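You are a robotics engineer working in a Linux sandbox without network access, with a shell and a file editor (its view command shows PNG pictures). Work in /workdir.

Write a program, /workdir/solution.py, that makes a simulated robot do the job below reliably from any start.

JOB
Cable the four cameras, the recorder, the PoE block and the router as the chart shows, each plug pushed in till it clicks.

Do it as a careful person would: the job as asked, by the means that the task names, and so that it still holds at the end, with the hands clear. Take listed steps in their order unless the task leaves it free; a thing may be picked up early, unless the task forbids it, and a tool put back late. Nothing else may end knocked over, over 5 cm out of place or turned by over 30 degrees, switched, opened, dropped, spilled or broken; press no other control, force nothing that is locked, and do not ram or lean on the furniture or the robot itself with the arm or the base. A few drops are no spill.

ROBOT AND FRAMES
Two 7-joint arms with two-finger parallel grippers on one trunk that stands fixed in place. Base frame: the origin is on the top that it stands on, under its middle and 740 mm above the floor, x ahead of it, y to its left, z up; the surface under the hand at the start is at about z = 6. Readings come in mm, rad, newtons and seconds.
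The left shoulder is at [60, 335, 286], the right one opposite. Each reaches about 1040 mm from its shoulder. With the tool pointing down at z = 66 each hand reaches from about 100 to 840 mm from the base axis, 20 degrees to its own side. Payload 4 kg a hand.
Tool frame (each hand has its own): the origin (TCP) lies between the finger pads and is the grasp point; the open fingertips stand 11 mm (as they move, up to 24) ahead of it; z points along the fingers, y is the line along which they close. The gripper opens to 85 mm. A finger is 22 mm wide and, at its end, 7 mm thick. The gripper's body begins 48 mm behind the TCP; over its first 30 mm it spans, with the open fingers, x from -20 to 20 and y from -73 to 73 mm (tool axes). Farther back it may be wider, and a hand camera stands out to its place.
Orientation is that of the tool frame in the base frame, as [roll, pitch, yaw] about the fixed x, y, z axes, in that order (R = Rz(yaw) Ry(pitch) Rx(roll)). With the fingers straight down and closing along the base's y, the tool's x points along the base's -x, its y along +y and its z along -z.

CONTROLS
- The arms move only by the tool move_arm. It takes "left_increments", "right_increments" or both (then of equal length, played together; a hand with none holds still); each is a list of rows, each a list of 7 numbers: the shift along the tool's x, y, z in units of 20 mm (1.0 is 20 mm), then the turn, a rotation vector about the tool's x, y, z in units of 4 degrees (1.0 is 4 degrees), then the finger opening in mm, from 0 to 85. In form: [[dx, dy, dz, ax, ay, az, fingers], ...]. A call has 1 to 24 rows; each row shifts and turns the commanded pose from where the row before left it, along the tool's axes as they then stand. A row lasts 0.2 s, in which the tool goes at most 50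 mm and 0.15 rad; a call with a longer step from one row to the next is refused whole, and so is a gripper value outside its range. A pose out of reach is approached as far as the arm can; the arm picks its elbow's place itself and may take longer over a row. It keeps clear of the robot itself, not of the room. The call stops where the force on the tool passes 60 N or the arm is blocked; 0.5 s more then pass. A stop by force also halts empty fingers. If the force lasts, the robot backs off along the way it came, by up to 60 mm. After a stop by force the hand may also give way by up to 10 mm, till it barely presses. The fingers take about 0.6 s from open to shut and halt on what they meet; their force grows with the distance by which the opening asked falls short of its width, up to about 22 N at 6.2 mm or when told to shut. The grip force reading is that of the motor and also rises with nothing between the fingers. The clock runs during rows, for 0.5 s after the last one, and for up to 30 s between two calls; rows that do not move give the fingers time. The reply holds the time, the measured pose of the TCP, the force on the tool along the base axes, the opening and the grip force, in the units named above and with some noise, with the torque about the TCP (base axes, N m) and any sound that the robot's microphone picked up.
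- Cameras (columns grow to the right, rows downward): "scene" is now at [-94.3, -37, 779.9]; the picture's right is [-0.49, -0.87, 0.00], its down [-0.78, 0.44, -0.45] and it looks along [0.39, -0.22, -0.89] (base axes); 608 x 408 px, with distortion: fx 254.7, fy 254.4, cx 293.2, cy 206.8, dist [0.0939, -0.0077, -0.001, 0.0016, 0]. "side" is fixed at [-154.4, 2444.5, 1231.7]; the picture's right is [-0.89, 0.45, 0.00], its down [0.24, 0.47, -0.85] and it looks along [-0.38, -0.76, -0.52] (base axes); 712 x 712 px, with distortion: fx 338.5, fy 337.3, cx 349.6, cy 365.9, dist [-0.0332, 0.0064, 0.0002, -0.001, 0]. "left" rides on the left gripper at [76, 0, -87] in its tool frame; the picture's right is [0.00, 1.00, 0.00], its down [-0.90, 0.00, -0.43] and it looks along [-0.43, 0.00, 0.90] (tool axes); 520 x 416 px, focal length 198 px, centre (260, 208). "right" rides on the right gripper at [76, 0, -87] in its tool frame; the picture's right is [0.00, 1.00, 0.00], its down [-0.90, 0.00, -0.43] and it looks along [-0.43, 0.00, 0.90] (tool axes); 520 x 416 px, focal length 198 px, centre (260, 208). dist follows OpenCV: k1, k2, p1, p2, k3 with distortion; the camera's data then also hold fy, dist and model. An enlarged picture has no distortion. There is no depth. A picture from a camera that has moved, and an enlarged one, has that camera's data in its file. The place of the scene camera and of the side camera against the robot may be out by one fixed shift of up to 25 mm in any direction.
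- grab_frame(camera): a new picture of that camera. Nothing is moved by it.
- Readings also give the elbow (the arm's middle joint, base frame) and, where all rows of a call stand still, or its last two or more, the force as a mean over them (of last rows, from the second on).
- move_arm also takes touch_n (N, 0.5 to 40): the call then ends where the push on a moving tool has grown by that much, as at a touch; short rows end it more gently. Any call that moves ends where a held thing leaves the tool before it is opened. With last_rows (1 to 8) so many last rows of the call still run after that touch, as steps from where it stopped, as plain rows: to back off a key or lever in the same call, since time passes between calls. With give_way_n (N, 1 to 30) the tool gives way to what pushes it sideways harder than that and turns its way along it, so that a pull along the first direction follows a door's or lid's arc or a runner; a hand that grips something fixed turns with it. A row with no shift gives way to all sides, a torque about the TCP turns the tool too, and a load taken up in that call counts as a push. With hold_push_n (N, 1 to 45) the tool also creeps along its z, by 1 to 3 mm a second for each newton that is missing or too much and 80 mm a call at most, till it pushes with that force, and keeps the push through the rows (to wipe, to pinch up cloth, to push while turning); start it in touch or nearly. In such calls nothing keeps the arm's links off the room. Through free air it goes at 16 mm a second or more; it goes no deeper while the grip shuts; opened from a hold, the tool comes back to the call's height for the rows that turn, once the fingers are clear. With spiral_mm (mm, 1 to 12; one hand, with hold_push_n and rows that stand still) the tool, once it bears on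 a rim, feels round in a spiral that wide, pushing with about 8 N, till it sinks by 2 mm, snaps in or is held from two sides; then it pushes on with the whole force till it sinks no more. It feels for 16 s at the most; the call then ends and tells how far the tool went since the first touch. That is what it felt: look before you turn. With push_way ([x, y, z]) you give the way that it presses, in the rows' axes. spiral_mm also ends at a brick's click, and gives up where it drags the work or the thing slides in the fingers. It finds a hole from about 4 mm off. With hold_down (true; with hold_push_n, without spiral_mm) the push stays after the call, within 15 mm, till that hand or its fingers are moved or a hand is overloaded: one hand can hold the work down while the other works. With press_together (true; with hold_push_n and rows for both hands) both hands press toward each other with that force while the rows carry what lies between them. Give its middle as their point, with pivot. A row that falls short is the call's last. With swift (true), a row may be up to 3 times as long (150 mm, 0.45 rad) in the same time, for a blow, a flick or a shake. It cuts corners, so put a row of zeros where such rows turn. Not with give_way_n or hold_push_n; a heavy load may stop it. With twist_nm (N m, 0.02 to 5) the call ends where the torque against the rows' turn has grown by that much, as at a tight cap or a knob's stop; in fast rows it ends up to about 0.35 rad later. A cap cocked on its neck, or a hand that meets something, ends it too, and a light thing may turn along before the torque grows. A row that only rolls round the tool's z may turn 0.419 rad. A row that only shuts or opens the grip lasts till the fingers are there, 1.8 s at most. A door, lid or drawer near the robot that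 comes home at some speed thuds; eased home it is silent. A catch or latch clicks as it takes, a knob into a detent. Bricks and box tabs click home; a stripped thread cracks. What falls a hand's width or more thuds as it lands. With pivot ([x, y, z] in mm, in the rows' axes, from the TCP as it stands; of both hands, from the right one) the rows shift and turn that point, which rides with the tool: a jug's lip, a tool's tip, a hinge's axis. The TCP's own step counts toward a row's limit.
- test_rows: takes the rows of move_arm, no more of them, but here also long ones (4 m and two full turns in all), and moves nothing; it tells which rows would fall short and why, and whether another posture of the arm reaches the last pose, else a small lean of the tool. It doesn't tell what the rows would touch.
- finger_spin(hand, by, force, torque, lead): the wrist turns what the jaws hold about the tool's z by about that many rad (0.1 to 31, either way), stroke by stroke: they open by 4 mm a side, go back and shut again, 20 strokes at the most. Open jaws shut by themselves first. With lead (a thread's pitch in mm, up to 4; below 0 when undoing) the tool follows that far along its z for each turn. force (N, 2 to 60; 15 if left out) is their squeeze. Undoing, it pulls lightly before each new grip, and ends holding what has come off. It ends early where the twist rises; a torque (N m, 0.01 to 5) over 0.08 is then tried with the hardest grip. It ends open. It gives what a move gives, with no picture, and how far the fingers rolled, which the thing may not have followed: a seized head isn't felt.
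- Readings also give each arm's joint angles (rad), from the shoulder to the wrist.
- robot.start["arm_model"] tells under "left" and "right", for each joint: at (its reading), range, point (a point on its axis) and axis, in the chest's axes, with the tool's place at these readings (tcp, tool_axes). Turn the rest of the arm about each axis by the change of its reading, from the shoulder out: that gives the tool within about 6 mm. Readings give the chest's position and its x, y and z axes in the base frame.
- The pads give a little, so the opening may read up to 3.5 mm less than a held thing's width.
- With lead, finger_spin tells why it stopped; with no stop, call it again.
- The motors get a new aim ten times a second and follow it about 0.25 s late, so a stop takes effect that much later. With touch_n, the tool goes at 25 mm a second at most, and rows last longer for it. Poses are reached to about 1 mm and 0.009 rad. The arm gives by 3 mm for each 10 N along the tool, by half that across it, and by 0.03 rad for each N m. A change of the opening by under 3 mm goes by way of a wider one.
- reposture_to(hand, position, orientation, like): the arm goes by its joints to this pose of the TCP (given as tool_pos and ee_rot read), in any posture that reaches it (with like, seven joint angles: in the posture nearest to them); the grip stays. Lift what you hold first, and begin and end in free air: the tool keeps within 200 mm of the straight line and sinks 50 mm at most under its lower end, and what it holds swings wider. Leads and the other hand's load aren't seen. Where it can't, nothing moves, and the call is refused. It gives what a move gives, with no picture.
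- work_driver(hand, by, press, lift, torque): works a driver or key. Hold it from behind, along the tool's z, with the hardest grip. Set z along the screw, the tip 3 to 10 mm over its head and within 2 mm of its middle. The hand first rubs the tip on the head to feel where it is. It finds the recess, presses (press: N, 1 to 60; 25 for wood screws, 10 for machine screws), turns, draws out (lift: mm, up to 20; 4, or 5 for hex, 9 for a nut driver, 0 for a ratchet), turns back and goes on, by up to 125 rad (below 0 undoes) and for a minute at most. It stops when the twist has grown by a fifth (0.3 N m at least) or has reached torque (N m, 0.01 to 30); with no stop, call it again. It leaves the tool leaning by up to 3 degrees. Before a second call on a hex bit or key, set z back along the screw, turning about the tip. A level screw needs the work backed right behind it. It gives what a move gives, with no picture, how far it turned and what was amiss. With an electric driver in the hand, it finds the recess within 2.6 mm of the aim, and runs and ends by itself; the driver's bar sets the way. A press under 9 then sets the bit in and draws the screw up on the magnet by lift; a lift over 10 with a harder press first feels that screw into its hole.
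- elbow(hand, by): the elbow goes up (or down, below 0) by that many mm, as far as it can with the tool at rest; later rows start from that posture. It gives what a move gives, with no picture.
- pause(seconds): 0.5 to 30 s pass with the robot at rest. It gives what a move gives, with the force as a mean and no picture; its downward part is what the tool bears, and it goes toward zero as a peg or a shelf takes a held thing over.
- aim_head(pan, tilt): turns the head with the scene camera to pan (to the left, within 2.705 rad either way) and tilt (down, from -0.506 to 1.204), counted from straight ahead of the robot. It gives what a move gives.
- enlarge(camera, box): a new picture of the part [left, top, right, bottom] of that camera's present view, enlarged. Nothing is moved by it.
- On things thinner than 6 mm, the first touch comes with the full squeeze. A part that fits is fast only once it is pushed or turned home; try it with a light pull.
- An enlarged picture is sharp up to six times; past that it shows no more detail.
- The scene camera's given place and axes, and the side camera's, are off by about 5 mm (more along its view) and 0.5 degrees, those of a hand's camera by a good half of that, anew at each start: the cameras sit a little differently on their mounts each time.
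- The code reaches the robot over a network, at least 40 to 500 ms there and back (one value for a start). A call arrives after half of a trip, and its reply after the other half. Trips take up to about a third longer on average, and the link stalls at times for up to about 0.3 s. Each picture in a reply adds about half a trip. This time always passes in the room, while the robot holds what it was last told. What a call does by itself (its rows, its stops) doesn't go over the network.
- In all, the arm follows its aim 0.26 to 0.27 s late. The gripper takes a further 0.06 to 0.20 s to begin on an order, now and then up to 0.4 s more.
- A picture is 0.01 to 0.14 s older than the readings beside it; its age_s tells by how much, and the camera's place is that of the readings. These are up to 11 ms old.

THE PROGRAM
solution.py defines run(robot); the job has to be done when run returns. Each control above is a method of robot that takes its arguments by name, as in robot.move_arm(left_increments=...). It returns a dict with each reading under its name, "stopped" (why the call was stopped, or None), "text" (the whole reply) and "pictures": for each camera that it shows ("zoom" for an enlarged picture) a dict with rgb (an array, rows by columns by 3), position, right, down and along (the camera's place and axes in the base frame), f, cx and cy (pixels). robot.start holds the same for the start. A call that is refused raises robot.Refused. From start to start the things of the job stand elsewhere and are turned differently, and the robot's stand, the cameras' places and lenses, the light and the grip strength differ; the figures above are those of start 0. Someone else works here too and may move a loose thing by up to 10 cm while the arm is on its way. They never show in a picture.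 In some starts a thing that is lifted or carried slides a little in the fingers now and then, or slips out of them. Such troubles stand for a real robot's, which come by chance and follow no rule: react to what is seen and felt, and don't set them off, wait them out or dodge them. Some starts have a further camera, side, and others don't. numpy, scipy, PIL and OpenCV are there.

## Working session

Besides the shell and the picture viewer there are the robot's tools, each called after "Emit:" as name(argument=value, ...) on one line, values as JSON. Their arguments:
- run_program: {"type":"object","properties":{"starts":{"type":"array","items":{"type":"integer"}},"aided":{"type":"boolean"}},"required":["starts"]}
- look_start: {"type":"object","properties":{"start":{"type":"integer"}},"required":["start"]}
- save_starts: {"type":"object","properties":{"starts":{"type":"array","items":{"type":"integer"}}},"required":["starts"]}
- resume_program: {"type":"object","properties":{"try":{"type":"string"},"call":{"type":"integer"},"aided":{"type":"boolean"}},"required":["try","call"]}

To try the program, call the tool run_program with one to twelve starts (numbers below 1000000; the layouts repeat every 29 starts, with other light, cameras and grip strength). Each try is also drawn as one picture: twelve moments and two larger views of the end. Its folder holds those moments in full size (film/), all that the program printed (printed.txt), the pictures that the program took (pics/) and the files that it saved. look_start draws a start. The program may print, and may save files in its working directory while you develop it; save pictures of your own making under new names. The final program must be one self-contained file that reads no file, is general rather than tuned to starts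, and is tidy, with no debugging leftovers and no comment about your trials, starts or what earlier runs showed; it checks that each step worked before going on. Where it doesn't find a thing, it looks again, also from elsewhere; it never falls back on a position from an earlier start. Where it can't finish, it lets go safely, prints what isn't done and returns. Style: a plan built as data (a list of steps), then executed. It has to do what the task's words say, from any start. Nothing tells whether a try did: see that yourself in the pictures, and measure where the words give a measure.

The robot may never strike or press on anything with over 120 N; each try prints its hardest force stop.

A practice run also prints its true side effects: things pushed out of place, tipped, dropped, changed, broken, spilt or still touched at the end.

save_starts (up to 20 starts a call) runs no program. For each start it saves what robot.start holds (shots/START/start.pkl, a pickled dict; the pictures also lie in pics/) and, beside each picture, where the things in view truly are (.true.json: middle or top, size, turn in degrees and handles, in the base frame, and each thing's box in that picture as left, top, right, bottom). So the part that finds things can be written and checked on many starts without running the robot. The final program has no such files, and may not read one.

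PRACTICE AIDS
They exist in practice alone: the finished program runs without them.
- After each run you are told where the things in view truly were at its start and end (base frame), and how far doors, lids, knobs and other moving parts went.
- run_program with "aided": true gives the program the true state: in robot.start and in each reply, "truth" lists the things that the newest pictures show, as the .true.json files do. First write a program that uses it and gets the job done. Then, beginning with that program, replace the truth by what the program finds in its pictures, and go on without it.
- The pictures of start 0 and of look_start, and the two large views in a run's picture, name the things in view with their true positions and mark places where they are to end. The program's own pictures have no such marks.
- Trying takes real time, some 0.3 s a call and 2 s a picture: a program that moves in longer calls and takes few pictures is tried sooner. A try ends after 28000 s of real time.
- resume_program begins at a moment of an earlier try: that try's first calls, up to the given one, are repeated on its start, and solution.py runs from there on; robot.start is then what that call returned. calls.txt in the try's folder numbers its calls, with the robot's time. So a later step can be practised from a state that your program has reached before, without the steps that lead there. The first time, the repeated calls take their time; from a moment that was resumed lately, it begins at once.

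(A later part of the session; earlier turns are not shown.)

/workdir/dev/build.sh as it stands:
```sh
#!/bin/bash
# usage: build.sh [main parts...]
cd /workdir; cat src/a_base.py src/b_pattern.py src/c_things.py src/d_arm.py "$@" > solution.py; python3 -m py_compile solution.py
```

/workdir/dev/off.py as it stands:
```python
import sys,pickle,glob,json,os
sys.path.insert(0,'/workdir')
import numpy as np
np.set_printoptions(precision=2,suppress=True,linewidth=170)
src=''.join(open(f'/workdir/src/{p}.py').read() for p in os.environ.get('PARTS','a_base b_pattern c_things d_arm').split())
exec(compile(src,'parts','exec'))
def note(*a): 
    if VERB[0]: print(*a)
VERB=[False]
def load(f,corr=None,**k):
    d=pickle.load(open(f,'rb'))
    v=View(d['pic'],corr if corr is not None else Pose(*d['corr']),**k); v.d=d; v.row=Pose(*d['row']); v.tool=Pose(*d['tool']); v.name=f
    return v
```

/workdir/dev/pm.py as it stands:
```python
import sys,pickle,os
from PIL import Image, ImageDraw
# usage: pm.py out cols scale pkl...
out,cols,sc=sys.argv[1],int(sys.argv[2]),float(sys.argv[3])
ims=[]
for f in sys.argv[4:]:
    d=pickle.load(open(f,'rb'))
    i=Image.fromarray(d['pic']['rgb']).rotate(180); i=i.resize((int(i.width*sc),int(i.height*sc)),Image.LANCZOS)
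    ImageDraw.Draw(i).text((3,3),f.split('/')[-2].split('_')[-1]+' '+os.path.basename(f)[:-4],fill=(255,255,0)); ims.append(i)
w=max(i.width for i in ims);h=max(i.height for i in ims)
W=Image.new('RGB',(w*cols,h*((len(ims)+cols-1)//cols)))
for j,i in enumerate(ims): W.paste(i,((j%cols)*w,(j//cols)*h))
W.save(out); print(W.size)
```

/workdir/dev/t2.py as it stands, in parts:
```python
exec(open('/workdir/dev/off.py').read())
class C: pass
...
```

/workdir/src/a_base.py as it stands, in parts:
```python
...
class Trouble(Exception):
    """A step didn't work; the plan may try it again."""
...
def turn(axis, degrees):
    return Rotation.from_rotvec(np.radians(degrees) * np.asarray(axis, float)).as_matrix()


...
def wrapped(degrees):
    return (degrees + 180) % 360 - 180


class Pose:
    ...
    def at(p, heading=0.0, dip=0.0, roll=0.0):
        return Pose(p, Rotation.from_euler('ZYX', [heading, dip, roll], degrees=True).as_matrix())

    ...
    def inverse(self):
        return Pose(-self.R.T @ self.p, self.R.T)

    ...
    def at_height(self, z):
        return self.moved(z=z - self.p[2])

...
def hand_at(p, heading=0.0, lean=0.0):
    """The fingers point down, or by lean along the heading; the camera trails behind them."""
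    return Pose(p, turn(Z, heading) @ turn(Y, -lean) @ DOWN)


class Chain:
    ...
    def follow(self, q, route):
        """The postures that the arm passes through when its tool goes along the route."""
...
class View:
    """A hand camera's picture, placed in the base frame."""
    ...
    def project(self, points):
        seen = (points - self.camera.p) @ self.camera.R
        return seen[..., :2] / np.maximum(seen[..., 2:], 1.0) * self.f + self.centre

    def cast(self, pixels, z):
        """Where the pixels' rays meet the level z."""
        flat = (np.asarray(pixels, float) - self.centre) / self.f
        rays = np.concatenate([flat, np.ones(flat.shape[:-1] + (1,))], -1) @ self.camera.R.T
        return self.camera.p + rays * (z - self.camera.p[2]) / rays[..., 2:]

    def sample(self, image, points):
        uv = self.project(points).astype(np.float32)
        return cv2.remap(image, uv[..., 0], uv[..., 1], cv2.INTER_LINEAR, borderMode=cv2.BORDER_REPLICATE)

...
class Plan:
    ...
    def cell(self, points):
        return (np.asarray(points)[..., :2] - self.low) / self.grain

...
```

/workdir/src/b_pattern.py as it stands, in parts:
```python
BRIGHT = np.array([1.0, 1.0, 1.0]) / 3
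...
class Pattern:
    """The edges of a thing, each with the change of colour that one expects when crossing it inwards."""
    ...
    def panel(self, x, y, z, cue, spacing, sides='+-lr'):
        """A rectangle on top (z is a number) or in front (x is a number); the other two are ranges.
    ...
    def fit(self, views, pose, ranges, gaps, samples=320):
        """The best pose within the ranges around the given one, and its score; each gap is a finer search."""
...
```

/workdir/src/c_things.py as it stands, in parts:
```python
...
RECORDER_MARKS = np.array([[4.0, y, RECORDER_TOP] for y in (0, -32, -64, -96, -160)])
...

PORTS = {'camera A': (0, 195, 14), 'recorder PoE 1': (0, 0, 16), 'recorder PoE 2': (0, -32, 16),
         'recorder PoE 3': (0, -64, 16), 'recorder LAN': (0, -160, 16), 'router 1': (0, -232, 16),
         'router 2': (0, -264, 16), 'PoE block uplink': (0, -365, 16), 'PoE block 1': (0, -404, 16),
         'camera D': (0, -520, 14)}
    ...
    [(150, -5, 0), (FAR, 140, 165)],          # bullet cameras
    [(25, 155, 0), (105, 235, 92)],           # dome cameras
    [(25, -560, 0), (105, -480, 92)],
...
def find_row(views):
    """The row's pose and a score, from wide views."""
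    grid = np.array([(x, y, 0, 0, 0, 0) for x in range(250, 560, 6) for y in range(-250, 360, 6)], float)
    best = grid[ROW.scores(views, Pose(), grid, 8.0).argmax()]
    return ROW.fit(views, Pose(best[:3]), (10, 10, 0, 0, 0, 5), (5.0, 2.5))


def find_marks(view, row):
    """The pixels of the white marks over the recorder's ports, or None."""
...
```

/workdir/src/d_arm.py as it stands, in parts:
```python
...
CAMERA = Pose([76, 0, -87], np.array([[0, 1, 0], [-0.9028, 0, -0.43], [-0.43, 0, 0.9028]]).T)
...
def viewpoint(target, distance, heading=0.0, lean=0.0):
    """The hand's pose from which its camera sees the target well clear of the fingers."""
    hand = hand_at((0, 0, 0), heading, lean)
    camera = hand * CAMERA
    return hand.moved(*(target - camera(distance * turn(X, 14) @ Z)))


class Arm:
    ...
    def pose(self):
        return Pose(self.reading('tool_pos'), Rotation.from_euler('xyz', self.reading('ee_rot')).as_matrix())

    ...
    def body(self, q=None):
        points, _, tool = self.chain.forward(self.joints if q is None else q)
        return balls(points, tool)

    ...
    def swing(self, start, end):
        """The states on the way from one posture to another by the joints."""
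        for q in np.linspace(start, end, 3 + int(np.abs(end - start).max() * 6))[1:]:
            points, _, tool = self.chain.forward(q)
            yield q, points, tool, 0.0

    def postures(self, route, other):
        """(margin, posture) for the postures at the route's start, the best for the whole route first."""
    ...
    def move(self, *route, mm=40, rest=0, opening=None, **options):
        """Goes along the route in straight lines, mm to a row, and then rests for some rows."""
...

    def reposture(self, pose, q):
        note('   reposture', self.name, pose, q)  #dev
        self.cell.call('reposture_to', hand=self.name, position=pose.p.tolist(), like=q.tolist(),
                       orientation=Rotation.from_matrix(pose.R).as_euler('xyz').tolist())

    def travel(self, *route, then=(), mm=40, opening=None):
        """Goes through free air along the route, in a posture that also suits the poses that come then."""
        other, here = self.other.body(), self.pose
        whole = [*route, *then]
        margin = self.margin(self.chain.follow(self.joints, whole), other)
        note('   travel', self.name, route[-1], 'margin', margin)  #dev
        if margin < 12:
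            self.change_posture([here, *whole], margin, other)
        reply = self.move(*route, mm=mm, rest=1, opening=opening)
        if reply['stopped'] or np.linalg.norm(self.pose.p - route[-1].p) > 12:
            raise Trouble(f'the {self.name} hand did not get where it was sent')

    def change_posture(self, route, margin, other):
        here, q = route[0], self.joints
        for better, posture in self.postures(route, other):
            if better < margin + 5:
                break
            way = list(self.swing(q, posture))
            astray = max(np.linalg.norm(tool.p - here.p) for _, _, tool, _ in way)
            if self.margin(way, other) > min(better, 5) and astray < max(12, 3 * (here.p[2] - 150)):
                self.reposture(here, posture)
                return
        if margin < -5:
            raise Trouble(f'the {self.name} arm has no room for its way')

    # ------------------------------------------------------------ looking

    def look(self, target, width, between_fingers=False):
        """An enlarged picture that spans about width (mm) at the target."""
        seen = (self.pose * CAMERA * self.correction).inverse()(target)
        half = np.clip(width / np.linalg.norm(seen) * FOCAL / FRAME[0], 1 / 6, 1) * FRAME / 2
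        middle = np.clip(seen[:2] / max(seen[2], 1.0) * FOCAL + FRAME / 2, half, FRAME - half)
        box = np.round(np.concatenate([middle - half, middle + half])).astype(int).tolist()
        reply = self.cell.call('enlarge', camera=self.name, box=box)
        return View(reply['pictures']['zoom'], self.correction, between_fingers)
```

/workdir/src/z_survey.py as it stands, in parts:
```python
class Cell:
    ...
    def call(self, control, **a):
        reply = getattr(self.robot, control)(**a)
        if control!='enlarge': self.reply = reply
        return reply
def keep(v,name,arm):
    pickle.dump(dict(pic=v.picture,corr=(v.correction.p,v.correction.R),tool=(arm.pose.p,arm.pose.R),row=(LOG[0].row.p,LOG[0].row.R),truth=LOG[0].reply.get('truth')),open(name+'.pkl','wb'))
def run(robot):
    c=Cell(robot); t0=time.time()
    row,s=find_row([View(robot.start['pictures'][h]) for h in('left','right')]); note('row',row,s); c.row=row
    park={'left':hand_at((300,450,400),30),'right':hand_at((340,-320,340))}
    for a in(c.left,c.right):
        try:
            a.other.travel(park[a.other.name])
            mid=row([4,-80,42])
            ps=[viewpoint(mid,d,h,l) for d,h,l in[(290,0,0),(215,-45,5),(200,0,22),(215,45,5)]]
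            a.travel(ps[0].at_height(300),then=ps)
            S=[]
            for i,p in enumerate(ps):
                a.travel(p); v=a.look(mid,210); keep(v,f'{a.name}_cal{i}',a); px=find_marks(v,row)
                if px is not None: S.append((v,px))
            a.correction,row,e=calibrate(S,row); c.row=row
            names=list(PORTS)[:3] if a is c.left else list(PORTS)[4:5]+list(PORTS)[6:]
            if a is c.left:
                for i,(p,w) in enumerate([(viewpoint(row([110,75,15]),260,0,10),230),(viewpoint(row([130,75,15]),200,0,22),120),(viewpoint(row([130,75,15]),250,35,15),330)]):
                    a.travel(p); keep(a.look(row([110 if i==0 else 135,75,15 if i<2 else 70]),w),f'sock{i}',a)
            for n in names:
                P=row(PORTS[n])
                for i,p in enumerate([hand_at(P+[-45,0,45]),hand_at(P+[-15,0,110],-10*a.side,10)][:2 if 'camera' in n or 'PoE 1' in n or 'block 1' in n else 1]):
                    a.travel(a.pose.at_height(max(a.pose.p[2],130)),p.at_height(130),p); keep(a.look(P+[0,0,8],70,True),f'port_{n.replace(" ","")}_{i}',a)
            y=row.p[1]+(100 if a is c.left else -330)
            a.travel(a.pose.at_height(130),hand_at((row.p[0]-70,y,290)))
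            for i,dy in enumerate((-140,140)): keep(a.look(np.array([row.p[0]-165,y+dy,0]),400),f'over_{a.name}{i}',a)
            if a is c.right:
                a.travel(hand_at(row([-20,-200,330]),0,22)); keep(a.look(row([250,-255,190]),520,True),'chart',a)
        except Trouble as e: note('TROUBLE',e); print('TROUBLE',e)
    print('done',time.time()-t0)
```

```bash
cd /workdir && cat >> dev/off.py <<'E'
from PIL import Image, ImageDraw
def cal_run(r,h,row):
    vs=[load(f'/workdir/runs/{r}/{h}_cal{i}.pkl',Pose()) for i in range(4)]
    px=[find_marks(v,row) for v in vs]
    def un(x): return Pose(x[:3],Rotation.from_rotvec(np.radians(x[3:6])).as_matrix()),Pose.at([*x[6:8],x[9]],x[8])
    def mis(x):
        c,P=un(x); out=[x[:3]/3,x[3:6]/.3,x[9:]/1.5]
        for v,p in zip(vs,px):
            v.camera=v.given*c; out.append((v.project(P(RECORDER_MARKS))-p).ravel()/.15)
        return np.concatenate(out)
    return un(least_squares(mis,[0]*6+[*row.p[:2],0,0]).x)
def patch(v,frame,o,ex,ey,w,h,res,step=5,label=''):
    """ortho patch; o = local point at top-left, ex/ey unit local directions"""
    i,j=np.meshgrid(np.arange(int(w/res)),np.arange(int(h/res)))
    o,ex,ey=map(lambda a:np.array(a,float),(o,ex,ey))
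    P=frame(o+i[...,None]*res*ex+j[...,None]*res*ey)
    I=Image.fromarray(v.sample(v.rgb,P)); d=ImageDraw.Draw(I)
    for t in np.arange(-1000,1000,1.0):
        u=(t-o@np.abs(ex))*ex.sum()/res
        if 0<=u<I.width:
            d.line([u,0,u,3 if t%step else 8],fill=(255,0,0))
            if t%step==0: d.text((u+2,8),'%g'%t,fill=(255,0,0))
        u=(t-o@np.abs(ey))*ey.sum()/res
        if 0<=u<I.height:
            d.line([0,u,3 if t%step else 8,u],fill=(255,0,0))
            if t%step==0: d.text((10,u-5),'%g'%t,fill=(255,0,0))
    d.text((30,I.height-12),label,fill=(0,255,0))
    return np.array(I)
def sheet(ims,cols,out='/workdir/v/a.png'):
    h=max(i.shape[0] for i in ims); w=max(i.shape[1] for i in ims)
    W=np.zeros((h*((len(ims)+cols-1)//cols),w*cols,3),np.uint8)
    for j,i in enumerate(ims): W[j//cols*h:j//cols*h+i.shape[0],j%cols*w:j%cols*w+i.shape[1]]=i
    Image.fromarray(W).save(out); print(W.shape)
E
cat > dev/t1.py <<'E'
exec(open('/workdir/dev/off.py').read())
RIM=Pattern().panel(0,(-6.6,6.6),(-4.2,6.6),-BRIGHT,1.0,'lr-')
ims=[]
for r,row0 in (('008_start0',Pose.at((414,53,0))),('008_start6',Pose.at((364,-48,0)))):
  cal={h:cal_run(r,h,row0) for h in('left','right')}
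  for n,P in PORTS.items():
    fs=sorted(glob.glob(f'/workdir/runs/{r}/port_{n.replace(" ","")}_?.pkl'))
    if not fs: continue
    c,row=cal['left' if P[1]>-100 else 'right']
    vs=[load(f,c,between_fingers=True) for f in fs]
    fr=row*Pose(P)
    p,s=RIM.fit(vs,fr,(4*(len(vs)>1),5,4,0,0,0),(1.0,0.5,0.3)); print(r,n,row.inverse()*p,round(s,2),len(vs))
    if r.endswith('0') and len(vs)>1:
      for v in vs: ims.append(patch(v,row,(0,P[1]+18,44),-Y,-Z,36,46,.1,label=n))
sheet(ims,4)
E
python3 dev/t1.py
```

```text
008_start0 camera A <1.5 194.0 16.4 | -0.0 -0.0 0.0> 0.2 2
008_start0 recorder PoE 1 <1.4 0.3 17.3 | -0.0 -0.0 0.0> 0.83 2
008_start0 recorder PoE 2 <0.0 -31.4 18.6 | -0.0 -0.0 0.0> 0.83 1
008_start0 recorder LAN <0.0 -160.0 17.9 | 0.0 -0.0 0.0> 0.86 1
008_start0 router 2 <-0.0 -263.9 17.6 | 0.0 -0.0 0.0> 0.86 1
008_start0 PoE block uplink <0.0 -366.0 17.4 | 0.0 -0.0 0.0> 0.87 1
008_start0 PoE block 1 <-0.4 -404.0 17.5 | 0.0 -0.0 0.0> 0.86 2
008_start6 camera A <0.5 193.1 13.6 | -0.0 -0.0 0.0> 0.2 2
008_start6 recorder PoE 1 <1.4 -0.3 15.4 | -0.0 -0.0 0.0> 0.84 2
008_start6 recorder PoE 2 <0.0 -32.3 17.5 | -0.0 -0.0 0.0> 0.84 1
008_start6 recorder LAN <-0.0 -160.0 18.6 | 0.0 -0.0 0.0> 0.81 1
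008_start6 router 2 <0.0 -264.2 19.1 | 0.0 -0.0 0.0> 0.79 1
008_start6 PoE block uplink <0.0 -365.9 19.7 | 0.0 -0.0 0.0> 0.8 1
008_start6 PoE block 1 <2.4 -404.0 17.0 | 0.0 -0.0 0.0> 0.82 2
(920, 1440, 3)
```

View /workdir/v/a.png

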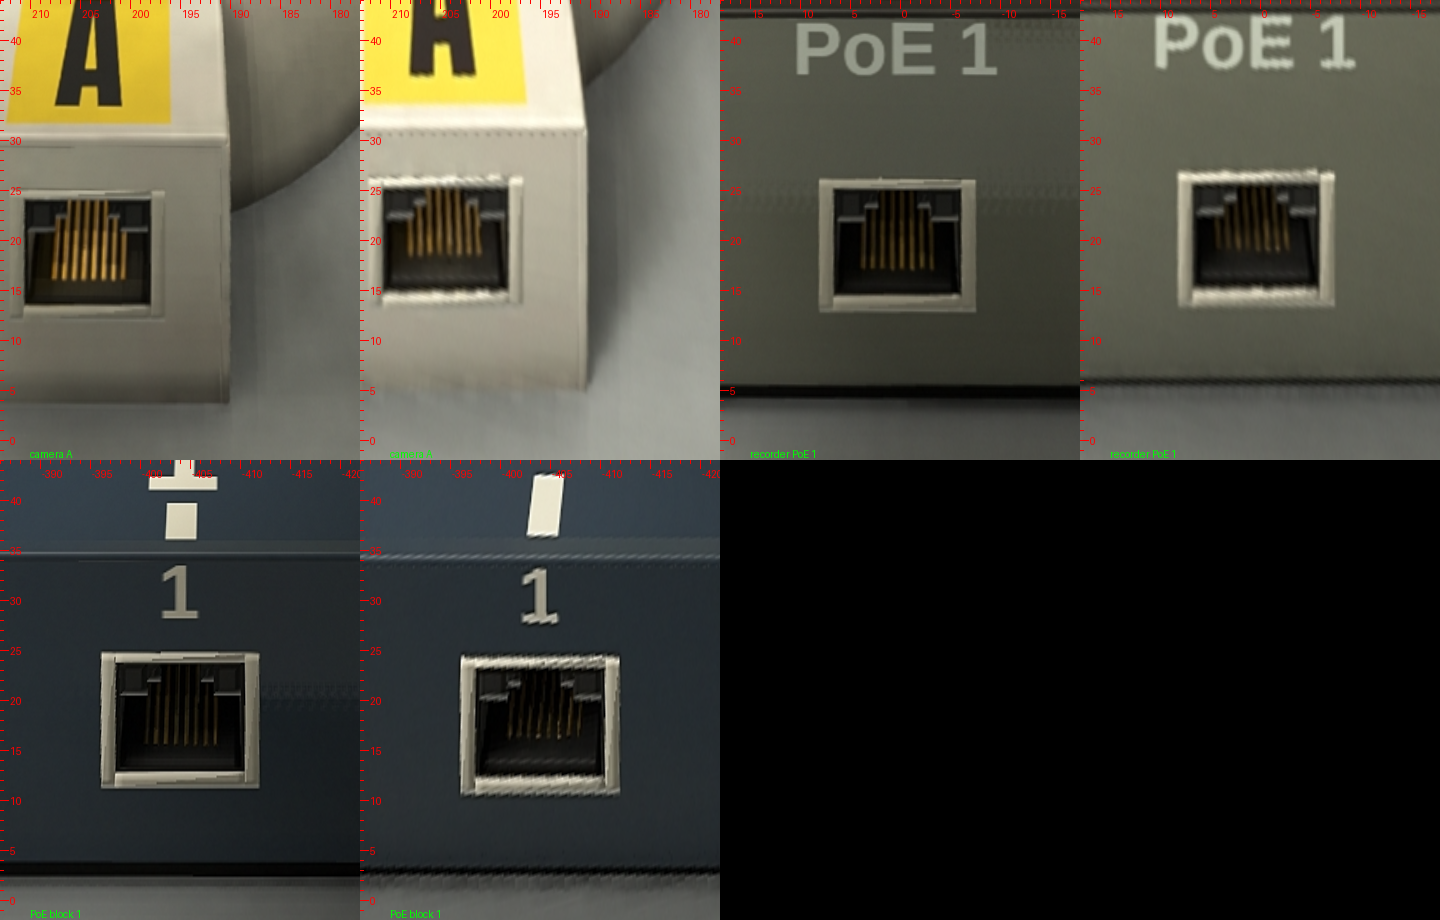

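```bash
cd /workdir && cat > dev/t1.py <<'E'
exec(open('/workdir/dev/off.py').read())
mid=np.array([4,-80,42.])
def cov(hands):
    def f(x):
        c=Pose(x[:3],Rotation.from_rotvec(np.radians(x[3:6])).as_matrix()); P=Pose.at(x[6:9],x[9]); out=[x[:3]/3,x[3:6]/.3,x[8:9]/1.5]
        for h in hands:
            d=(h*CAMERA*c).inverse()(P(RECORDER_MARKS)); d0=(h*CAMERA).inverse()(RECORDER_MARKS)
            out.append((d[:,:2]/d[:,2:]*d0[:,2:]).ravel()/.05)
        return np.concatenate(out)
    J=np.array([(f(e*1e-3)-f(-e*1e-3))/2e-3 for e in np.eye(10)]).T
    for h in hands:
        d=(h*CAMERA).inverse()(RECORDER_MARKS); u=d[:,:2]/d[:,2:]
        print('   ',h,'u',u[:,0].min().round(2),u[:,0].max().round(2),'v',u[:,1].min().round(2),u[:,1].max().round(2))
    return np.sqrt(np.diag(np.linalg.inv(J.T@J)))
print(cov([viewpoint(mid,d,h,l) for d,h,l in[(290,0,0),(215,-45,5),(200,0,22),(215,45,5)]]))
print(cov([hand_at(mid+o,h,l) for o,h,l in[((0,90,150),0,0),((0,-90,150),0,0),((-30,-40,70),45,10),((-30,40,70),-45,10),((-70,0,30),0,25),((70,0,80),0,0)]]))
print(cov([hand_at(mid+o,h,l) for o,h,l in[((10,90,130),0,0),((-10,20,60),-50,5),((-80,0,20),0,25),((-10,-20,60),50,5),((10,-90,130),0,0)]]))
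print(cov([hand_at(mid+o,h,l) for o,h,l in[((50,80,110),0,0),((10,0,60),-45,0),((-70,0,20),0,25),((10,0,60),45,0),((50,-80,110),0,0)]]))
E
python3 dev/t1.py
```

```text
    <22.3 -80.0 239.2 | 180.0 -0.0 180.0> u -0.28 0.28 v -0.25 -0.25
    <19.8 -95.8 168.1 | 135.0 5.0 180.0> u -0.24 0.31 v -0.56 -0.01
    <-3.2 -80.0 156.6 | 180.0 22.0 180.0> u -0.41 0.41 v -0.25 -0.25
    <19.8 -64.2 168.1 | -135.0 5.0 180.0> u -0.31 0.24 v -0.56 -0.01
[0.07 0.15 0.09 0.03 0.03 0.09 0.13 0.03 0.11 0.1 ]
    <4.0 10.0 192.0 | 180.0 -0.0 180.0> u -0.69 -0.04 v -0.14 -0.14
    <4.0 -170.0 192.0 | 180.0 -0.0 180.0> u 0.04 0.69 v -0.14 -0.14
    <-26.0 -120.0 112.0 | -135.0 10.0 180.0> u -0.3 0.28 v -0.09 0.33
    <-26.0 -40.0 112.0 | 135.0 10.0 180.0> u -0.28 0.3 v -0.09 0.33
    <-66.0 -80.0 72.0 | 180.0 25.0 180.0> u -0.43 0.43 v 0.29 0.29
    <74.0 -80.0 122.0 | 180.0 -0.0 180.0> u -0.52 0.52 v -0.43 -0.43
[0.04 0.1  0.1  0.02 0.01 0.01 0.03 0.03 0.1  0.01]
    <14.0 10.0 172.0 | 180.0 -0.0 180.0> u -0.76 -0.04 v -0.15 -0.15
    <-6.0 -60.0 102.0 | 130.0 5.0 180.0> u -0.28 0.32 v -0.23 0.35
    <-76.0 -80.0 62.0 | 180.0 25.0 180.0> u -0.43 0.43 v 0.36 0.36
    <-6.0 -100.0 102.0 | -130.0 5.0 180.0> u -0.32 0.28 v -0.23 0.35
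    <14.0 -170.0 172.0 | 180.0 -0.0 180.0> u 0.04 0.76 v -0.15 -0.15
[0.05 0.11 0.11 0.02 0.01 0.01 0.03 0.02 0.11 0.02]
    <54.0 0.0 152.0 | 180.0 -0.0 180.0> u -0.85 0.0 v -0.32 -0.32
    <14.0 -80.0 102.0 | 135.0 -0.0 180.0> u -0.34 0.36 v -0.38 0.27
    <-66.0 -80.0 62.0 | 180.0 25.0 180.0> u -0.45 0.45 v 0.34 0.34
    <14.0 -80.0 102.0 | -135.0 -0.0 180.0> u -0.36 0.34 v -0.38 0.27
    <54.0 -160.0 152.0 | 180.0 -0.0 180.0> u 0.0 0.85 v -0.32 -0.32
[0.04 0.08 0.1  0.02 0.01 0.01 0.03 0.02 0.1  0.02]
```

```bash
cd /workdir && python3 - <<'E'
s=open('src/d_arm.py').read()
i=s.index("    def reposture("); j=s.index("    # ------------------------------------------------------------ looking")
s=s[:i]+'''    def travel(self, *route, then=(), mm=40, opening=None):
        """Goes through free air along the route, in a posture that also suits the poses that come then."""
        other = self.other.body()
        margin = self.margin(self.chain.follow(self.joints, [*route, *then]), other)
        note('   travel', self.name, route[-1], 'margin', margin)  #dev
        if margin < 12:
            route = self.change_posture(route, then, margin, other)
        reply = self.move(*route, mm=mm, rest=1, opening=opening)
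        if reply['stopped'] or np.linalg.norm(self.pose.p - route[-1].p) > 12:
            raise Trouble(f'the {self.name} hand did not get where it was sent')

    def change_posture(self, route, then, margin, other):
        """Takes a better posture, high over the route's start if there is one, and gives the route that is left."""
        here, choices = self.pose, []
        first = next((i for i, pose in enumerate(route) if np.linalg.norm((pose.p - here.p)[:2]) > 1), len(route) - 1)
        for height, cost in ((140, 0), (260, 2), (380, 4)):
            start, station = (pose.at_height(max(pose.p[2], height)) for pose in (here, route[first]))
            rise = list(self.chain.follow(self.joints, [start]))
            for better, q in self.postures([station, *route[first:], *then], other)[:6]:
                way = list(self.swing(rise[-1][0], q))
                tools = np.array([tool.p for _, _, tool, _ in way])
                astray = np.linalg.norm(tools - np.linspace(start.p, station.p, len(way) + 1)[1:], axis=1).max()
                if astray < 180 and tools[:, 2].min() > min(start.p[2], station.p[2]) - 40:
                    room = min(better, self.margin(rise[1:] + way, other) + 8)
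                    choices.append((min(room, 30) - cost - 2 * np.abs(q - self.joints).max(), room, start, station, q))
            if choices and max(choice[1] for choice in choices) > 28:
                break
        for _, room, start, station, q in sorted(choices, key=lambda choice: -choice[0])[:4]:
            if room < max(margin + 4, -5):
                break
            self.move(start)
            note('   reposture', self.name, station, q, room)  #dev
            try:
                self.cell.call('reposture_to', hand=self.name, position=station.p.tolist(), like=q.tolist(),
                               orientation=Rotation.from_matrix(station.R).as_euler('xyz').tolist())
                return route[first:]
            except self.cell.robot.Refused:
                note('   refused')  #dev
        if margin < -5:
            raise Trouble(f'the {self.name} arm has no room for its way')
        return route

'''+s[j:]
open('src/d_arm.py','w').write(s)
s=open('src/c_things.py').read()
s=s.replace("'camera A': (0, 195, 14)","'camera A': (3, 205, 13)").replace("(0, -365, 16)","(0, -366, 16)")
s=s.replace("[(25, 155, 0), (105, 235, 92)]","[(25, 165, 0), (105, 245, 92)]")
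open('src/c_things.py','w').write(s)
s=open('src/z_survey.py').read()
i=s.index('def run(')
open('src/y_dev.py','w').write(s[:i])
open('src/z_survey.py','w').write('''def run(robot):
    c=Cell(robot); t0=time.time()
    row,s=find_row([View(robot.start['pictures'][h]) for h in('left','right')]); note('row',row,s); c.row=row
    park={'left':hand_at((300,450,400),30),'right':hand_at((340,-320,340))}
    truth={}
    for t in robot.start['truth']: truth[t['name']]=t
    for a in(c.left,c.right):
        try:
            a.other.travel(park[a.other.name])
            mid=row([4,-80,42])
            ps=[hand_at(mid+o,h,l) for o,h,l in[((50,80,110),0,0),((10,0,60),-45,0),((-70,0,20),0,25),((10,0,60),45,0),((50,-80,110),0,0),((-20,0,200),0,0),((0,0,20),0,0),((-40,60,40),0,10),((-40,-60,40),0,10),((40,0,60),0,-12)]]
            a.travel(ps[0].at_height(300),then=ps)
            for i,p in enumerate(ps):
                a.travel(p); p0=a.pose; r=c.call('pause',seconds=1.0); v=a.look(mid,215,True); keep(v,f'{a.name}_cal{i}',a)
                note('drift',a.pose.p-p0.p,'off',v.given.p-(a.pose*CAMERA).p,'goal',a.pose.p-p.p,a.joints)
            names=list(PORTS)[:2] if a is c.left else list(PORTS)[5:6]+list(PORTS)[8:]
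            for n in names:
                P=row(PORTS[n])
                for i,p in enumerate([hand_at(P+[-45,0,40]),hand_at(P+[-60,0,25],0,25),hand_at(P+[-5,0,110])]):
                    a.travel(a.pose.at_height(max(a.pose.p[2],130)),p.at_height(130),p); keep(a.look(P+[0,0,8],70,True),f'port_{n.replace(" ","")}_{i}',a)
            for n,t in truth.items():
                if 'plug' not in n or (t['middle'][1]>-50)!=(a is c.left) or 'second' in n: continue
                P=np.array(t['middle'],float); h=wrapped(t['turn']+90) if 'turn' in t else 0
                for i,p in enumerate([hand_at(P+turn(Z,h)@[50,0,65],h),hand_at(P+turn(Z,h)@[-8,0,50],h)]):
                    if i==0: a.travel(a.pose.at_height(130),p.at_height(130),p,opening=28)
                    else: a.travel(p)
                    keep(a.look(P,90,True),f'plug_{n.split()[1]}_{i}',a)
        except Trouble as e: note('TROUBLE',e); print('TROUBLE',e)
    print('done',time.time()-t0)
''')
E
python3 -c "
import json,glob
print(json.load(open(glob.glob('/workdir/shots/0/pics/*left.true.json')[0]))[:3] if 1 else 0)" | cut -c1-900; dev/build.sh src/y_dev.py src/z_survey.py
```

```text
Traceback (most recent call last):
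  File "<string>", line 3, in <module>
    print(json.load(open(glob.glob('/workdir/shots/0/pics/*left.true.json')[0]))[:3] if 1 else 0)
          ~~~~~~~~~~~~~~~~~~~~~~~~~~~~~~~~~~~~~~~~~~~~~~~~~~~~~~~~~~~~~~~~~~~~~~^^^^
KeyError: slice(None, 3, None)
```

```bash
cd /workdir && python3 -c "
import pickle
d=pickle.load(open('runs/008_start0/sock0.pkl','rb')); t=d['truth']; print(type(t)); print(str(t)[:900])"
```

```text
<class 'list'>
[{'name': 'white patch lead', 'centre': [246.0, 79.0, 3.0], 'corners': [[201.0, 112.0, 3.0], [203.0, 44.0, 3.0], [322.0, 36.0, 5.0], [320.0, 128.0, 5.0]], 'top_z': 5.0}, {'name': 'first white patch plug', 'centre': [341.0, 128.0, 5.0], 'size': [13.0, 10.0, 45.0], 'yaw': -88.0, 'tilt': 90, 'foot_top_z': [0.0, 10.0]}, {'name': 'second white patch plug', 'centre': [344.0, 36.0, 5.0], 'size': [13.0, 10.0, 45.0], 'yaw': -88.0, 'tilt': 90, 'foot_top_z': [0.0, 10.0]}, {'name': 'red patch lead', 'centre': [193.0, -157.0, 4.0], 'corners': [[144.0, -184.0, 3.0], [260.0, -212.0, 10.0], [274.0, -124.0, 5.0], [154.0, -116.0, 3.0]], 'top_z': 10.0}, {'name': 'first red patch plug', 'centre': [294.0, -128.0, 5.0], 'size': [13.0, 10.0, 45.0], 'yaw': -100.0, 'tilt': 90, 'foot_top_z': [0.0, 10.0]}, {'name': 'second red patch plug', 'centre': [281.0, -215.0, 12.0], 'size': [13.0, 10.0, 45.0], 'yaw': -98.0, 
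```

```bash
cd /workdir && sed -i "s/t\['middle'\]/t['centre']/g; s/wrapped(t\['turn'\]+90) if 'turn' in t else 0/wrapped(t['yaw']+90)/" src/z_survey.py && dev/build.sh src/y_dev.py src/z_survey.py
```

```text
(no output)
```

Emit:
run_program(starts=[0,6,9], aided=true)

```text
start 0: the program ran to its end; ended at 112 s after 70 calls; force stops 0; side effects: none; picture: runs/009_start0/film.png
truly, at the start (base frame, mm): white patch lead middle [246.0, 79.0, 3.0]; first white patch plug middle [341.0, 128.0, 5.0], turned -88.0 degrees; second white patch plug middle [344.0, 36.0, 5.0], turned -88.0 degrees; red patch lead middle [193.0, -157.0, 4.0]; first red patch plug middle [294.0, -128.0, 5.0], turned -100.0 degrees; second red patch plug middle [281.0, -215.0, 12.0], turned -98.0 degrees; orange patch lead middle [152.0, 144.0, 5.0]; first orange patch plug middle [245.0, 199.0, 5.0], turned -84.0 degrees; second orange patch plug middle [252.0, 105.0, 5.0], turned -85.0 degrees; black patch lead middle [238.0, -410.0, 3.0]; first black patch plug middle [343.0, -423.0, 5.0], turned -123.0 degrees; second black patch plug middle [294.0, -501.0, 5.0], turned -123.0 degrees; purple patch lead middle [226.0, -43.0, 3.0]; first purple patch plug middle [327.0, -11.0, 5.0], turned -98.0 degrees; second purple patch plug middle [314.0, -102.0, 5.0], turned -98.0 degrees; pink patch lead middle [221.0, -271.0, 3.0]
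truly, at the end (base frame, mm): white patch lead middle [246.0, 79.0, 3.0]; first white patch plug middle [341.0, 128.0, 5.0], turned -88.0 degrees; second white patch plug middle [344.0, 36.0, 5.0], turned -88.0 degrees; red patch lead middle [193.0, -157.0, 4.0]; first red patch plug middle [294.0, -128.0, 5.0], turned -100.0 degrees; second red patch plug middle [281.0, -215.0, 12.0], turned -98.0 degrees; orange patch lead middle [152.0, 144.0, 5.0]; first orange patch plug middle [245.0, 199.0, 5.0], turned -84.0 degrees; second orange patch plug middle [252.0, 105.0, 5.0], turned -85.0 degrees; black patch lead middle [238.0, -410.0, 3.0]; first black patch plug middle [343.0, -423.0, 5.0], turned -123.0 degrees; second black patch plug middle [294.0, -501.0, 5.0], turned -123.0 degrees; purple patch lead middle [226.0, -43.0, 3.0]; first purple patch plug middle [327.0, -11.0, 5.0], turned -98.0 degrees; second purple patch plug middle [314.0, -102.0, 5.0], turned -98.0 degrees; pink patch lead middle [221.0, -271.0, 3.0]
TROUBLE the left arm has no room for its way
TROUBLE the right arm has no room for its way
done 121.52910256385803

start 6: the program ran to its end; ended at 54 s after 37 calls; force stops 0; side effects: none; picture: runs/009_start6/film.png
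truly, at the start (base frame, mm): white patch lead middle [226.0, -86.0, 3.0]; first white patch plug middle [324.0, -44.0, 5.0], turned -92.0 degrees; second white patch plug middle [321.0, -135.0, 5.0], turned -92.0 degrees; red patch lead middle [225.0, -362.0, 3.0]; first red patch plug middle [320.0, -313.0, 5.0], turned -89.0 degrees; second red patch plug middle [323.0, -405.0, 5.0], turned -88.0 degrees; orange patch lead middle [159.0, 145.0, 3.0]; first orange patch plug middle [259.0, 182.0, 5.0], turned -95.0 degrees; second orange patch plug middle [251.0, 90.0, 5.0], turned -95.0 degrees; black patch lead middle [243.0, -585.0, 3.0]; first black patch plug middle [330.0, -523.0, 5.0], turned -80.0 degrees; second black patch plug middle [346.0, -614.0, 5.0], turned -80.0 degrees; purple patch lead middle [183.0, -199.0, 3.0]; first purple patch plug middle [289.0, -188.0, 5.0], turned -110.0 degrees; second purple patch plug middle [258.0, -275.0, 5.0], turned -109.0 degrees; pink patch lead middle [175.0, -413.0, 5.0]
truly, at the end (base frame, mm): white patch lead middle [226.0, -86.0, 3.0]; first white patch plug middle [324.0, -44.0, 5.0], turned -92.0 degrees; second white patch plug middle [321.0, -135.0, 5.0], turned -92.0 degrees; red patch lead middle [225.0, -362.0, 3.0]; first red patch plug middle [320.0, -313.0, 5.0], turned -89.0 degrees; second red patch plug middle [323.0, -405.0, 5.0], turned -88.0 degrees; orange patch lead middle [159.0, 145.0, 3.0]; first orange patch plug middle [259.0, 182.0, 5.0], turned -95.0 degrees; second orange patch plug middle [251.0, 90.0, 5.0], turned -95.0 degrees; black patch lead middle [243.0, -585.0, 3.0]; first black patch plug middle [330.0, -523.0, 5.0], turned -80.0 degrees; second black patch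 plug middle [346.0, -614.0, 5.0], turned -80.0 degrees; purple patch lead middle [183.0, -199.0, 3.0]; first purple patch plug middle [289.0, -188.0, 5.0], turned -110.0 degrees; second purple patch plug middle [258.0, -275.0, 5.0], turned -109.0 degrees; pink patch lead middle [175.0, -413.0, 5.0]
TROUBLE the left arm has no room for its way
TROUBLE the right arm has no room for its way
done 64.00388073921204

start 9: the program ran to its end; ended at 137 s after 78 calls; force stops 0; side effects: none; picture: runs/009_start9/film.png
truly, at the start (base frame, mm): white patch lead middle [273.0, 188.0, 3.0]; first white patch plug middle [365.0, 242.0, 5.0], turned -85.0 degrees; second white patch plug middle [373.0, 150.0, 5.0], turned -85.0 degrees; red patch lead middle [202.0, -42.0, 3.0]; first red patch plug middle [308.0, -32.0, 5.0], turned -110.0 degrees; second red patch plug middle [276.0, -118.0, 5.0], turned -110.0 degrees; orange patch lead middle [142.0, 206.0, 4.0]; first orange patch plug middle [204.0, 294.0, 5.0], turned -61.0 degrees; second orange patch plug middle [248.0, 212.0, 5.0], turned -61.0 degrees; black patch lead middle [186.0, -328.0, 3.0]; first black patch plug middle [291.0, -306.0, 5.0], turned -104.0 degrees; second black patch plug middle [269.0, -395.0, 5.0], turned -104.0 degrees; purple patch lead middle [238.0, 89.0, 3.0]; first purple patch plug middle [343.0, 105.0, 5.0], turned -107.0 degrees; second purple patch plug middle [316.0, 17.0, 5.0], turned -107.0 degrees; pink patch lead middle [277.0, -214.0, 3.0]
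truly, at the end (base frame, mm): white patch lead middle [273.0, 188.0, 3.0]; first white patch plug middle [365.0, 242.0, 5.0], turned -85.0 degrees; second white patch plug middle [373.0, 150.0, 5.0], turned -85.0 degrees; red patch lead middle [202.0, -42.0, 3.0]; first red patch plug middle [308.0, -32.0, 5.0], turned -110.0 degrees; second red patch plug middle [276.0, -118.0, 5.0], turned -110.0 degrees; second orange patch plug middle [248.0, 212.0, 5.0], turned -61.0 degrees; black patch lead middle [186.0, -328.0, 3.0]; first black patch plug middle [291.0, -306.0, 5.0], turned -104.0 degrees; second black patch plug middle [269.0, -395.0, 5.0], turned -104.0 degrees; purple patch lead middle [238.0, 89.0, 3.0]; first purple patch plug middle [343.0, 105.0, 5.0], turned -107.0 degrees; second purple patch plug middle [316.0, 17.0, 5.0], turned -107.0 degrees; pink patch lead middle [277.0, -214.0, 3.0]; first pink patch plug middle [370.0, -163.0, 5.0], turned -87.0 degrees; second pink patch plug middle [375.0, -255.0, 5.0], turned -87.0 degrees
TROUBLE the left arm has no room for its way
TROUBLE the right arm has no room for its way
done 137.84627771377563
```

```bash
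cd /workdir && cut -c1-190 runs/009_start0/log.txt | grep -v "margin 40.0\|margin 39" ; for k in 6 9; do echo; grep -B2 "TROUBLE\|reposture" runs/009_start$k/log.txt | grep -v drift| cut -c1-160; done
```

```text
   0.0 row <413.8 53.3 0.0 | 0.3 -0.0 0.0> 0.43
   3.8    travel left <468.2 53.3 300.0 | 180.0 -0.0 180.0> margin 31.4
   9.2 drift [0.1, -0.1, 0.3] off [-0.2, -0.79, -0.1] goal [0.5, 0.45, -2.7] [0.26, 0.66, -0.54, 1.57, 0.37, 1.02, 2.24]
  13.8 drift [0.2, 0.3, 0.2] off [-0.26, -0.83, -0.1] goal [-0.1, -2.15, 0.0] [0.38, 0.81, -0.67, 1.54, 0.57, 0.99, 2.71]
  18.7 drift [0.2, 0.1, -0.2] off [-0.2, -1.04, -0.49] goal [-0.5, 0.65, 1.0] [1.36, 0.64, 0.29, 2.05, 0.66, 0.36, 1.4]
  23.6 drift [-0.2, 0.0, 0.1] off [0.22, -1.14, -0.6] goal [-0.4, 2.35, -0.9] [0.73, 0.69, -0.06, 1.57, 0.05, 0.88, 1.55]
  28.2 drift [-0.1, 0.1, 0.1] off [-0.26, -1.16, -0.33] goal [0.1, -0.95, 1.0] [0.69, 0.83, -0.27, 1.12, 0.21, 1.22, 2.19]
  32.2 drift [0.1, -0.3, -0.2] off [-0.0, -0.74, -0.3] goal [-0.2, 0.15, -1.3] [0.63, 0.51, -0.3, 1.42, 0.15, 1.23, 2.2]
  36.5 drift [0.0, 0.0, 0.2] off [-0.2, -1.24, -0.3] goal [-1.2, 0.05, 0.8] [0.64, 0.76, -0.23, 1.61, 0.22, 0.8, 2.17]
  40.2 drift [0.2, -0.2, -0.2] off [-0.26, -1.03, -0.72] goal [1.9, 0.75, -0.6] [0.76, 0.55, -0.1, 1.99, 0.37, 0.51, 1.98]
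  44.2 drift [0.2, 0.3, 0.5] off [0.2, -1.11, -0.37] goal [-2.6, -0.95, -1.1] [0.95, 0.7, -0.1, 1.65, 0.33, 0.72, 1.88]
  44.2    travel left <458.2 -26.7 102.0 | 180.0 -12.0 180.0> margin 31.42
  48.2 drift [0.0, -0.3, 0.0] off [-0.31, -1.04, -0.58] goal [1.8, -0.35, 1.1] [0.49, 0.87, -0.32, 1.25, 0.11, 1.2, 2.38]
  48.2    travel left <370.8 258.3 53.0 | 180.0 -0.0 180.0> margin 37.5
  52.0    travel left <355.8 258.3 38.0 | 180.0 25.0 180.0> margin -580.62
  52.0 TROUBLE the left arm has no room for its way
  52.0    travel left <300.0 450.0 400.0 | -150.0 -0.0 180.0> margin -12.71
  55.1    reposture left <300.0 450.0 400.0 | -150.0 -0.0 180.0> [-1.87, 0.46, -2.02, 1.64, 0.42, 1.7, 2.48] 37.0
  61.9    travel right <468.2 53.3 300.0 | 180.0 -0.0 180.0> margin 31.38
  69.0 drift [-0.1, 0.1, 0.3] off [-0.21, 0.03, -0.12] goal [-0.9, -2.05, 1.4] [0.31, 0.91, -0.93, 1.3, 0.72, 1.28, 1.89]
  73.6 drift [-0.4, 0.2, 0.2] off [-0.08, 0.04, 0.1] goal [1.9, 2.45, -1.0] [0.24, 0.77, -0.74, 1.66, 0.61, 0.95, 1.15]
  78.5 drift [0.3, 0.0, 0.0] off [-0.11, -0.01, 0.02] goal [0.7, -1.15, -0.2] [0.7, 0.66, -0.52, 2.19, 1.43, 0.7, 0.74]
  83.5 drift [-0.1, -0.1, 0.1] off [0.2, -0.15, 0.02] goal [-1.2, 0.35, 0.9] [0.05, 1.01, -1.22, 1.67, 1.01, 1.23, 2.41]
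  88.2 drift [-0.1, 0.1, 0.0] off [0.05, 0.04, 0.1] goal [-0.5, 1.45, -0.4] [-0.14, 0.85, -1.16, 1.66, 0.83, 1.21, 1.93]
  92.3 drift [0.2, -0.3, -0.2] off [-0.17, 0.12, 0.35] goal [-0.5, -0.95, 0.2] [0.04, 0.7, -1.23, 1.54, 0.67, 1.37, 1.82]
  96.5 drift [0.1, 0.0, 0.2] off [-0.24, 0.38, 0.12] goal [0.1, -1.85, -0.1] [0.12, 0.96, -1.0, 1.73, 0.94, 1.02, 1.66]
 100.3 drift [0.2, -0.1, 0.0] off [-0.2, 0.12, -0.07] goal [1.7, 2.25, -0.2] [0.38, 0.85, -0.92, 1.78, 1.04, 0.98, 1.35]
 104.3 drift [0.1, 0.3, -0.1] off [0.1, 0.02, 0.33] goal [-0.7, -0.55, 1.0] [0.09, 0.72, -0.96, 2.09, 1.11, 0.81, 1.37]
 104.3    travel right <458.2 -26.7 102.0 | 180.0 -12.0 180.0> margin 31.38
 108.4 drift [0.1, -0.1, 0.3] off [-0.21, 0.04, 0.31] goal [-0.2, 0.05, -2.0] [0.08, 1.07, -1.09, 1.38, 0.75, 1.34, 1.97]
 108.4    travel right <370.0 -178.7 56.0 | 180.0 -0.0 180.0> margin 37.49
 111.4    travel right <355.0 -178.7 41.0 | 180.0 25.0 180.0> margin -11.76
 111.4 TROUBLE the right arm has no room for its way

   0.0 row <362.8 -49.2 0.0 | -0.0 -0.0 0.0> 0.44
   0.0    travel right <340.0 -320.0 340.0 | 180.0 -0.0 180.0> margin -33.25
   2.7    reposture right <340.0 -320.0 340.0 | 180.0 -0.0 180.0> [1.49, 0.5, 2.11, 1.85, -0.42, 1.57, -2.46] 37.0
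--
  46.0    travel left <320.9 155.8 53.0 | 180.0 -0.0 180.0> margin 36.98
  49.2    travel left <305.9 155.8 38.0 | 180.0 25.0 180.0> margin -30.56
  49.2 TROUBLE the left arm has no room for its way
  49.2    travel left <300.0 450.0 400.0 | -150.0 -0.0 180.0> margin 13.69
  54.0    travel right <416.8 -49.3 300.0 | 180.0 -0.0 180.0> margin -36.5
  54.0 TROUBLE the right arm has no room for its way

   0.0 row <412.2 155.0 0.0 | 0.1 -0.0 0.0> 0.31
   0.0    travel right <340.0 -320.0 340.0 | 180.0 -0.0 180.0> margin -13.69
   2.5    reposture right <340.0 -320.0 340.0 | 180.0 -0.0 180.0> [1.49, 0.5, 2.11, 1.85, -0.42, 1.57, -2.46] 37.0
--
  59.3    travel left <369.8 360.0 53.0 | 180.0 -0.0 180.0> margin 39.98
  62.8    travel left <354.8 360.0 38.0 | 180.0 25.0 180.0> margin -179.67
  62.8 TROUBLE the left arm has no room for its way
  62.8    travel left <300.0 450.0 400.0 | -150.0 -0.0 180.0> margin 36.77
  67.0    travel right <466.3 155.0 300.0 | 180.0 -0.0 180.0> margin -39.9
  69.6    reposture right <466.3 155.0 300.0 | 180.0 -0.0 180.0> [0.8, 0.89, -0.3, 0.51, 0.24, 1.75, 2.19] 30.32
--
 133.7    travel right <367.9 -249.0 56.0 | 180.0 -0.0 180.0> margin 39.99
 136.5    travel right <352.9 -249.0 41.0 | 180.0 25.0 180.0> margin -31.89
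 136.5 TROUBLE the right arm has no room for its way
```

```bash
cd /workdir && cat > dev/t1.py <<'E'
exec(open('/workdir/dev/off.py').read())
for r,row in (('009_start0',Pose.at((414,53,0))),('009_start6',Pose.at((364,-48,0))),('009_start9',Pose.at((413,154,0)))):
  for h in ('left','right'):
    fs=sorted(glob.glob(f'/workdir/runs/{r}/{h}_cal?.pkl'))
    if not fs: continue
    vs=[load(f,Pose(),between_fingers=False) for f in fs]
    px=[find_marks(v,row) for v in vs]
    print(r,h,[i for i,p in enumerate(px) if p is None])
    S=[(v,p) for v,p in zip(vs,px) if p is not None]
    def un(x): return Pose(x[:3],Rotation.from_rotvec(np.radians(x[3:6])).as_matrix()),Pose.at(x[6:9],x[9])
    def mis(x):
        c,P=un(x); out=[x[:3]/3,x[3:6]/.3,x[8:9]/3]
        for v,p in S:
            v.camera=v.given*c; out.append((v.project(P(RECORDER_MARKS))-p).ravel()/.15)
        return np.concatenate(out)
    R=least_squares(mis,[0]*6+[*row.p[:2],0,0],loss='soft_l1'); print('  ',R.x,round(np.abs(R.fun[8:]).mean()*.15,3))
    c,P=un(R.x)
    for v,p in zip(vs,px):
        if p is not None:
            v.camera=v.given*c; e=P.inverse()(v.cast(p,42+P.p[2]))-RECORDER_MARKS; print('     ',v.name[-8:-4],e[:,0],e[:,1])
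E
python3 dev/t1.py
```

```text
009_start0 left [1, 2, 3, 6, 7, 8]
   [ -0.54  -0.35  -0.14  -0.05   0.17   0.42 413.86  49.59  -1.88   0.04] 0.085
      cal0 [-0.02  0.01 -0.06  0.01  0.01] [ 0.08  0.04 -0.   -0.04 -0.08]
      cal4 [-0.01  0.06 -0.01  0.05 -0.02] [-0.02 -0.02 -0.03 -0.05 -0.11]
      cal5 [-0.05  0.03 -0.02  0.03  0.01] [0.04 0.05 0.06 0.05 0.03]
      cal9 [ 0.02 -0.07  0.02  0.05 -0.03] [-0.    0.01  0.    0.02  0.01]
009_start0 right [1, 2, 3, 6, 7, 8]
   [  0.74  -1.36  -1.14  -0.08   0.02   0.11 414.19  57.44  -0.14   0.01] 0.111
      cal0 [ 0.01 -0.   -0.01 -0.04 -0.04] [-0.04 -0.05 -0.06 -0.08 -0.04]
      cal4 [ 0.05  0.07 -0.01 -0.03  0.03] [-0.06 -0.04 -0.02 -0.02  0.01]
      cal5 [-0.03 -0.03 -0.    0.07  0.  ] [0.17 0.15 0.13 0.09 0.04]
      cal9 [-0.03 -0.01 -0.02  0.02  0.05] [0.01 0.01 0.05 0.03 0.03]
009_start6 left [1, 2, 3, 6, 7, 8]
   [ -0.31   2.54  -0.91   0.23   0.    -0.02 365.26 -47.12   0.1    0.02] 0.093
      cal0 [-0.01 -0.02 -0.03 -0.03  0.04] [ 0.01 -0.02 -0.04 -0.06 -0.05]
      cal4 [ 0.02  0.03 -0.01  0.03 -0.01] [-0.05 -0.04 -0.03 -0.02  0.01]
      cal5 [-0.02 -0.05  0.04  0.01  0.02] [0.12 0.09 0.08 0.07 0.01]
      cal9 [ 0.07  0.01 -0.05 -0.06  0.02] [0.04 0.01 0.01 0.01 0.03]
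009_start9 left [1, 2, 3, 6, 7, 8]
   [ -0.15   2.21   1.41   0.15  -0.1    0.23 412.69 153.99  -0.39   0.04] 0.083
      cal0 [ 0.03 -0.03 -0.02  0.03  0.03] [ 0.01 -0.01 -0.01  0.    0.1 ]
      cal4 [ 0.    0.02 -0.03 -0.08  0.02] [0.04 0.02 0.01 0.   0.  ]
      cal5 [ 0.07  0.04 -0.03 -0.04 -0.02] [-0.04 -0.04 -0.05 -0.04 -0.02]
      cal9 [ 0.07 -0.01 -0.08 -0.05  0.07] [ 0.04 -0.   -0.02 -0.01  0.01]
009_start9 right [1, 2, 3, 6, 7, 8]
   [  0.84   0.31   4.53   0.09  -0.07  -0.21 414.5  151.59  -0.87  -0.04] 0.117
      cal0 [-0.03 -0.02  0.05 -0.06  0.04] [-0.07 -0.06 -0.04  0.    0.16]
      cal4 [ 0.   -0.02 -0.    0.    0.01] [ 0.07  0.03 -0.01 -0.03 -0.06]
      cal5 [ 0.07  0.04 -0.03 -0.02 -0.02] [-0.1  -0.08 -0.07 -0.02  0.06]
      cal9 [ 0.06  0.01 -0.05  0.04 -0.05] [0.06 0.06 0.05 0.06 0.1 ]
```

```bash
cd /workdir && python3 dev/pm.py v/a.png 3 0.6 runs/009_start0/left_cal[123678].pkl
```

```text
(936, 498)
```

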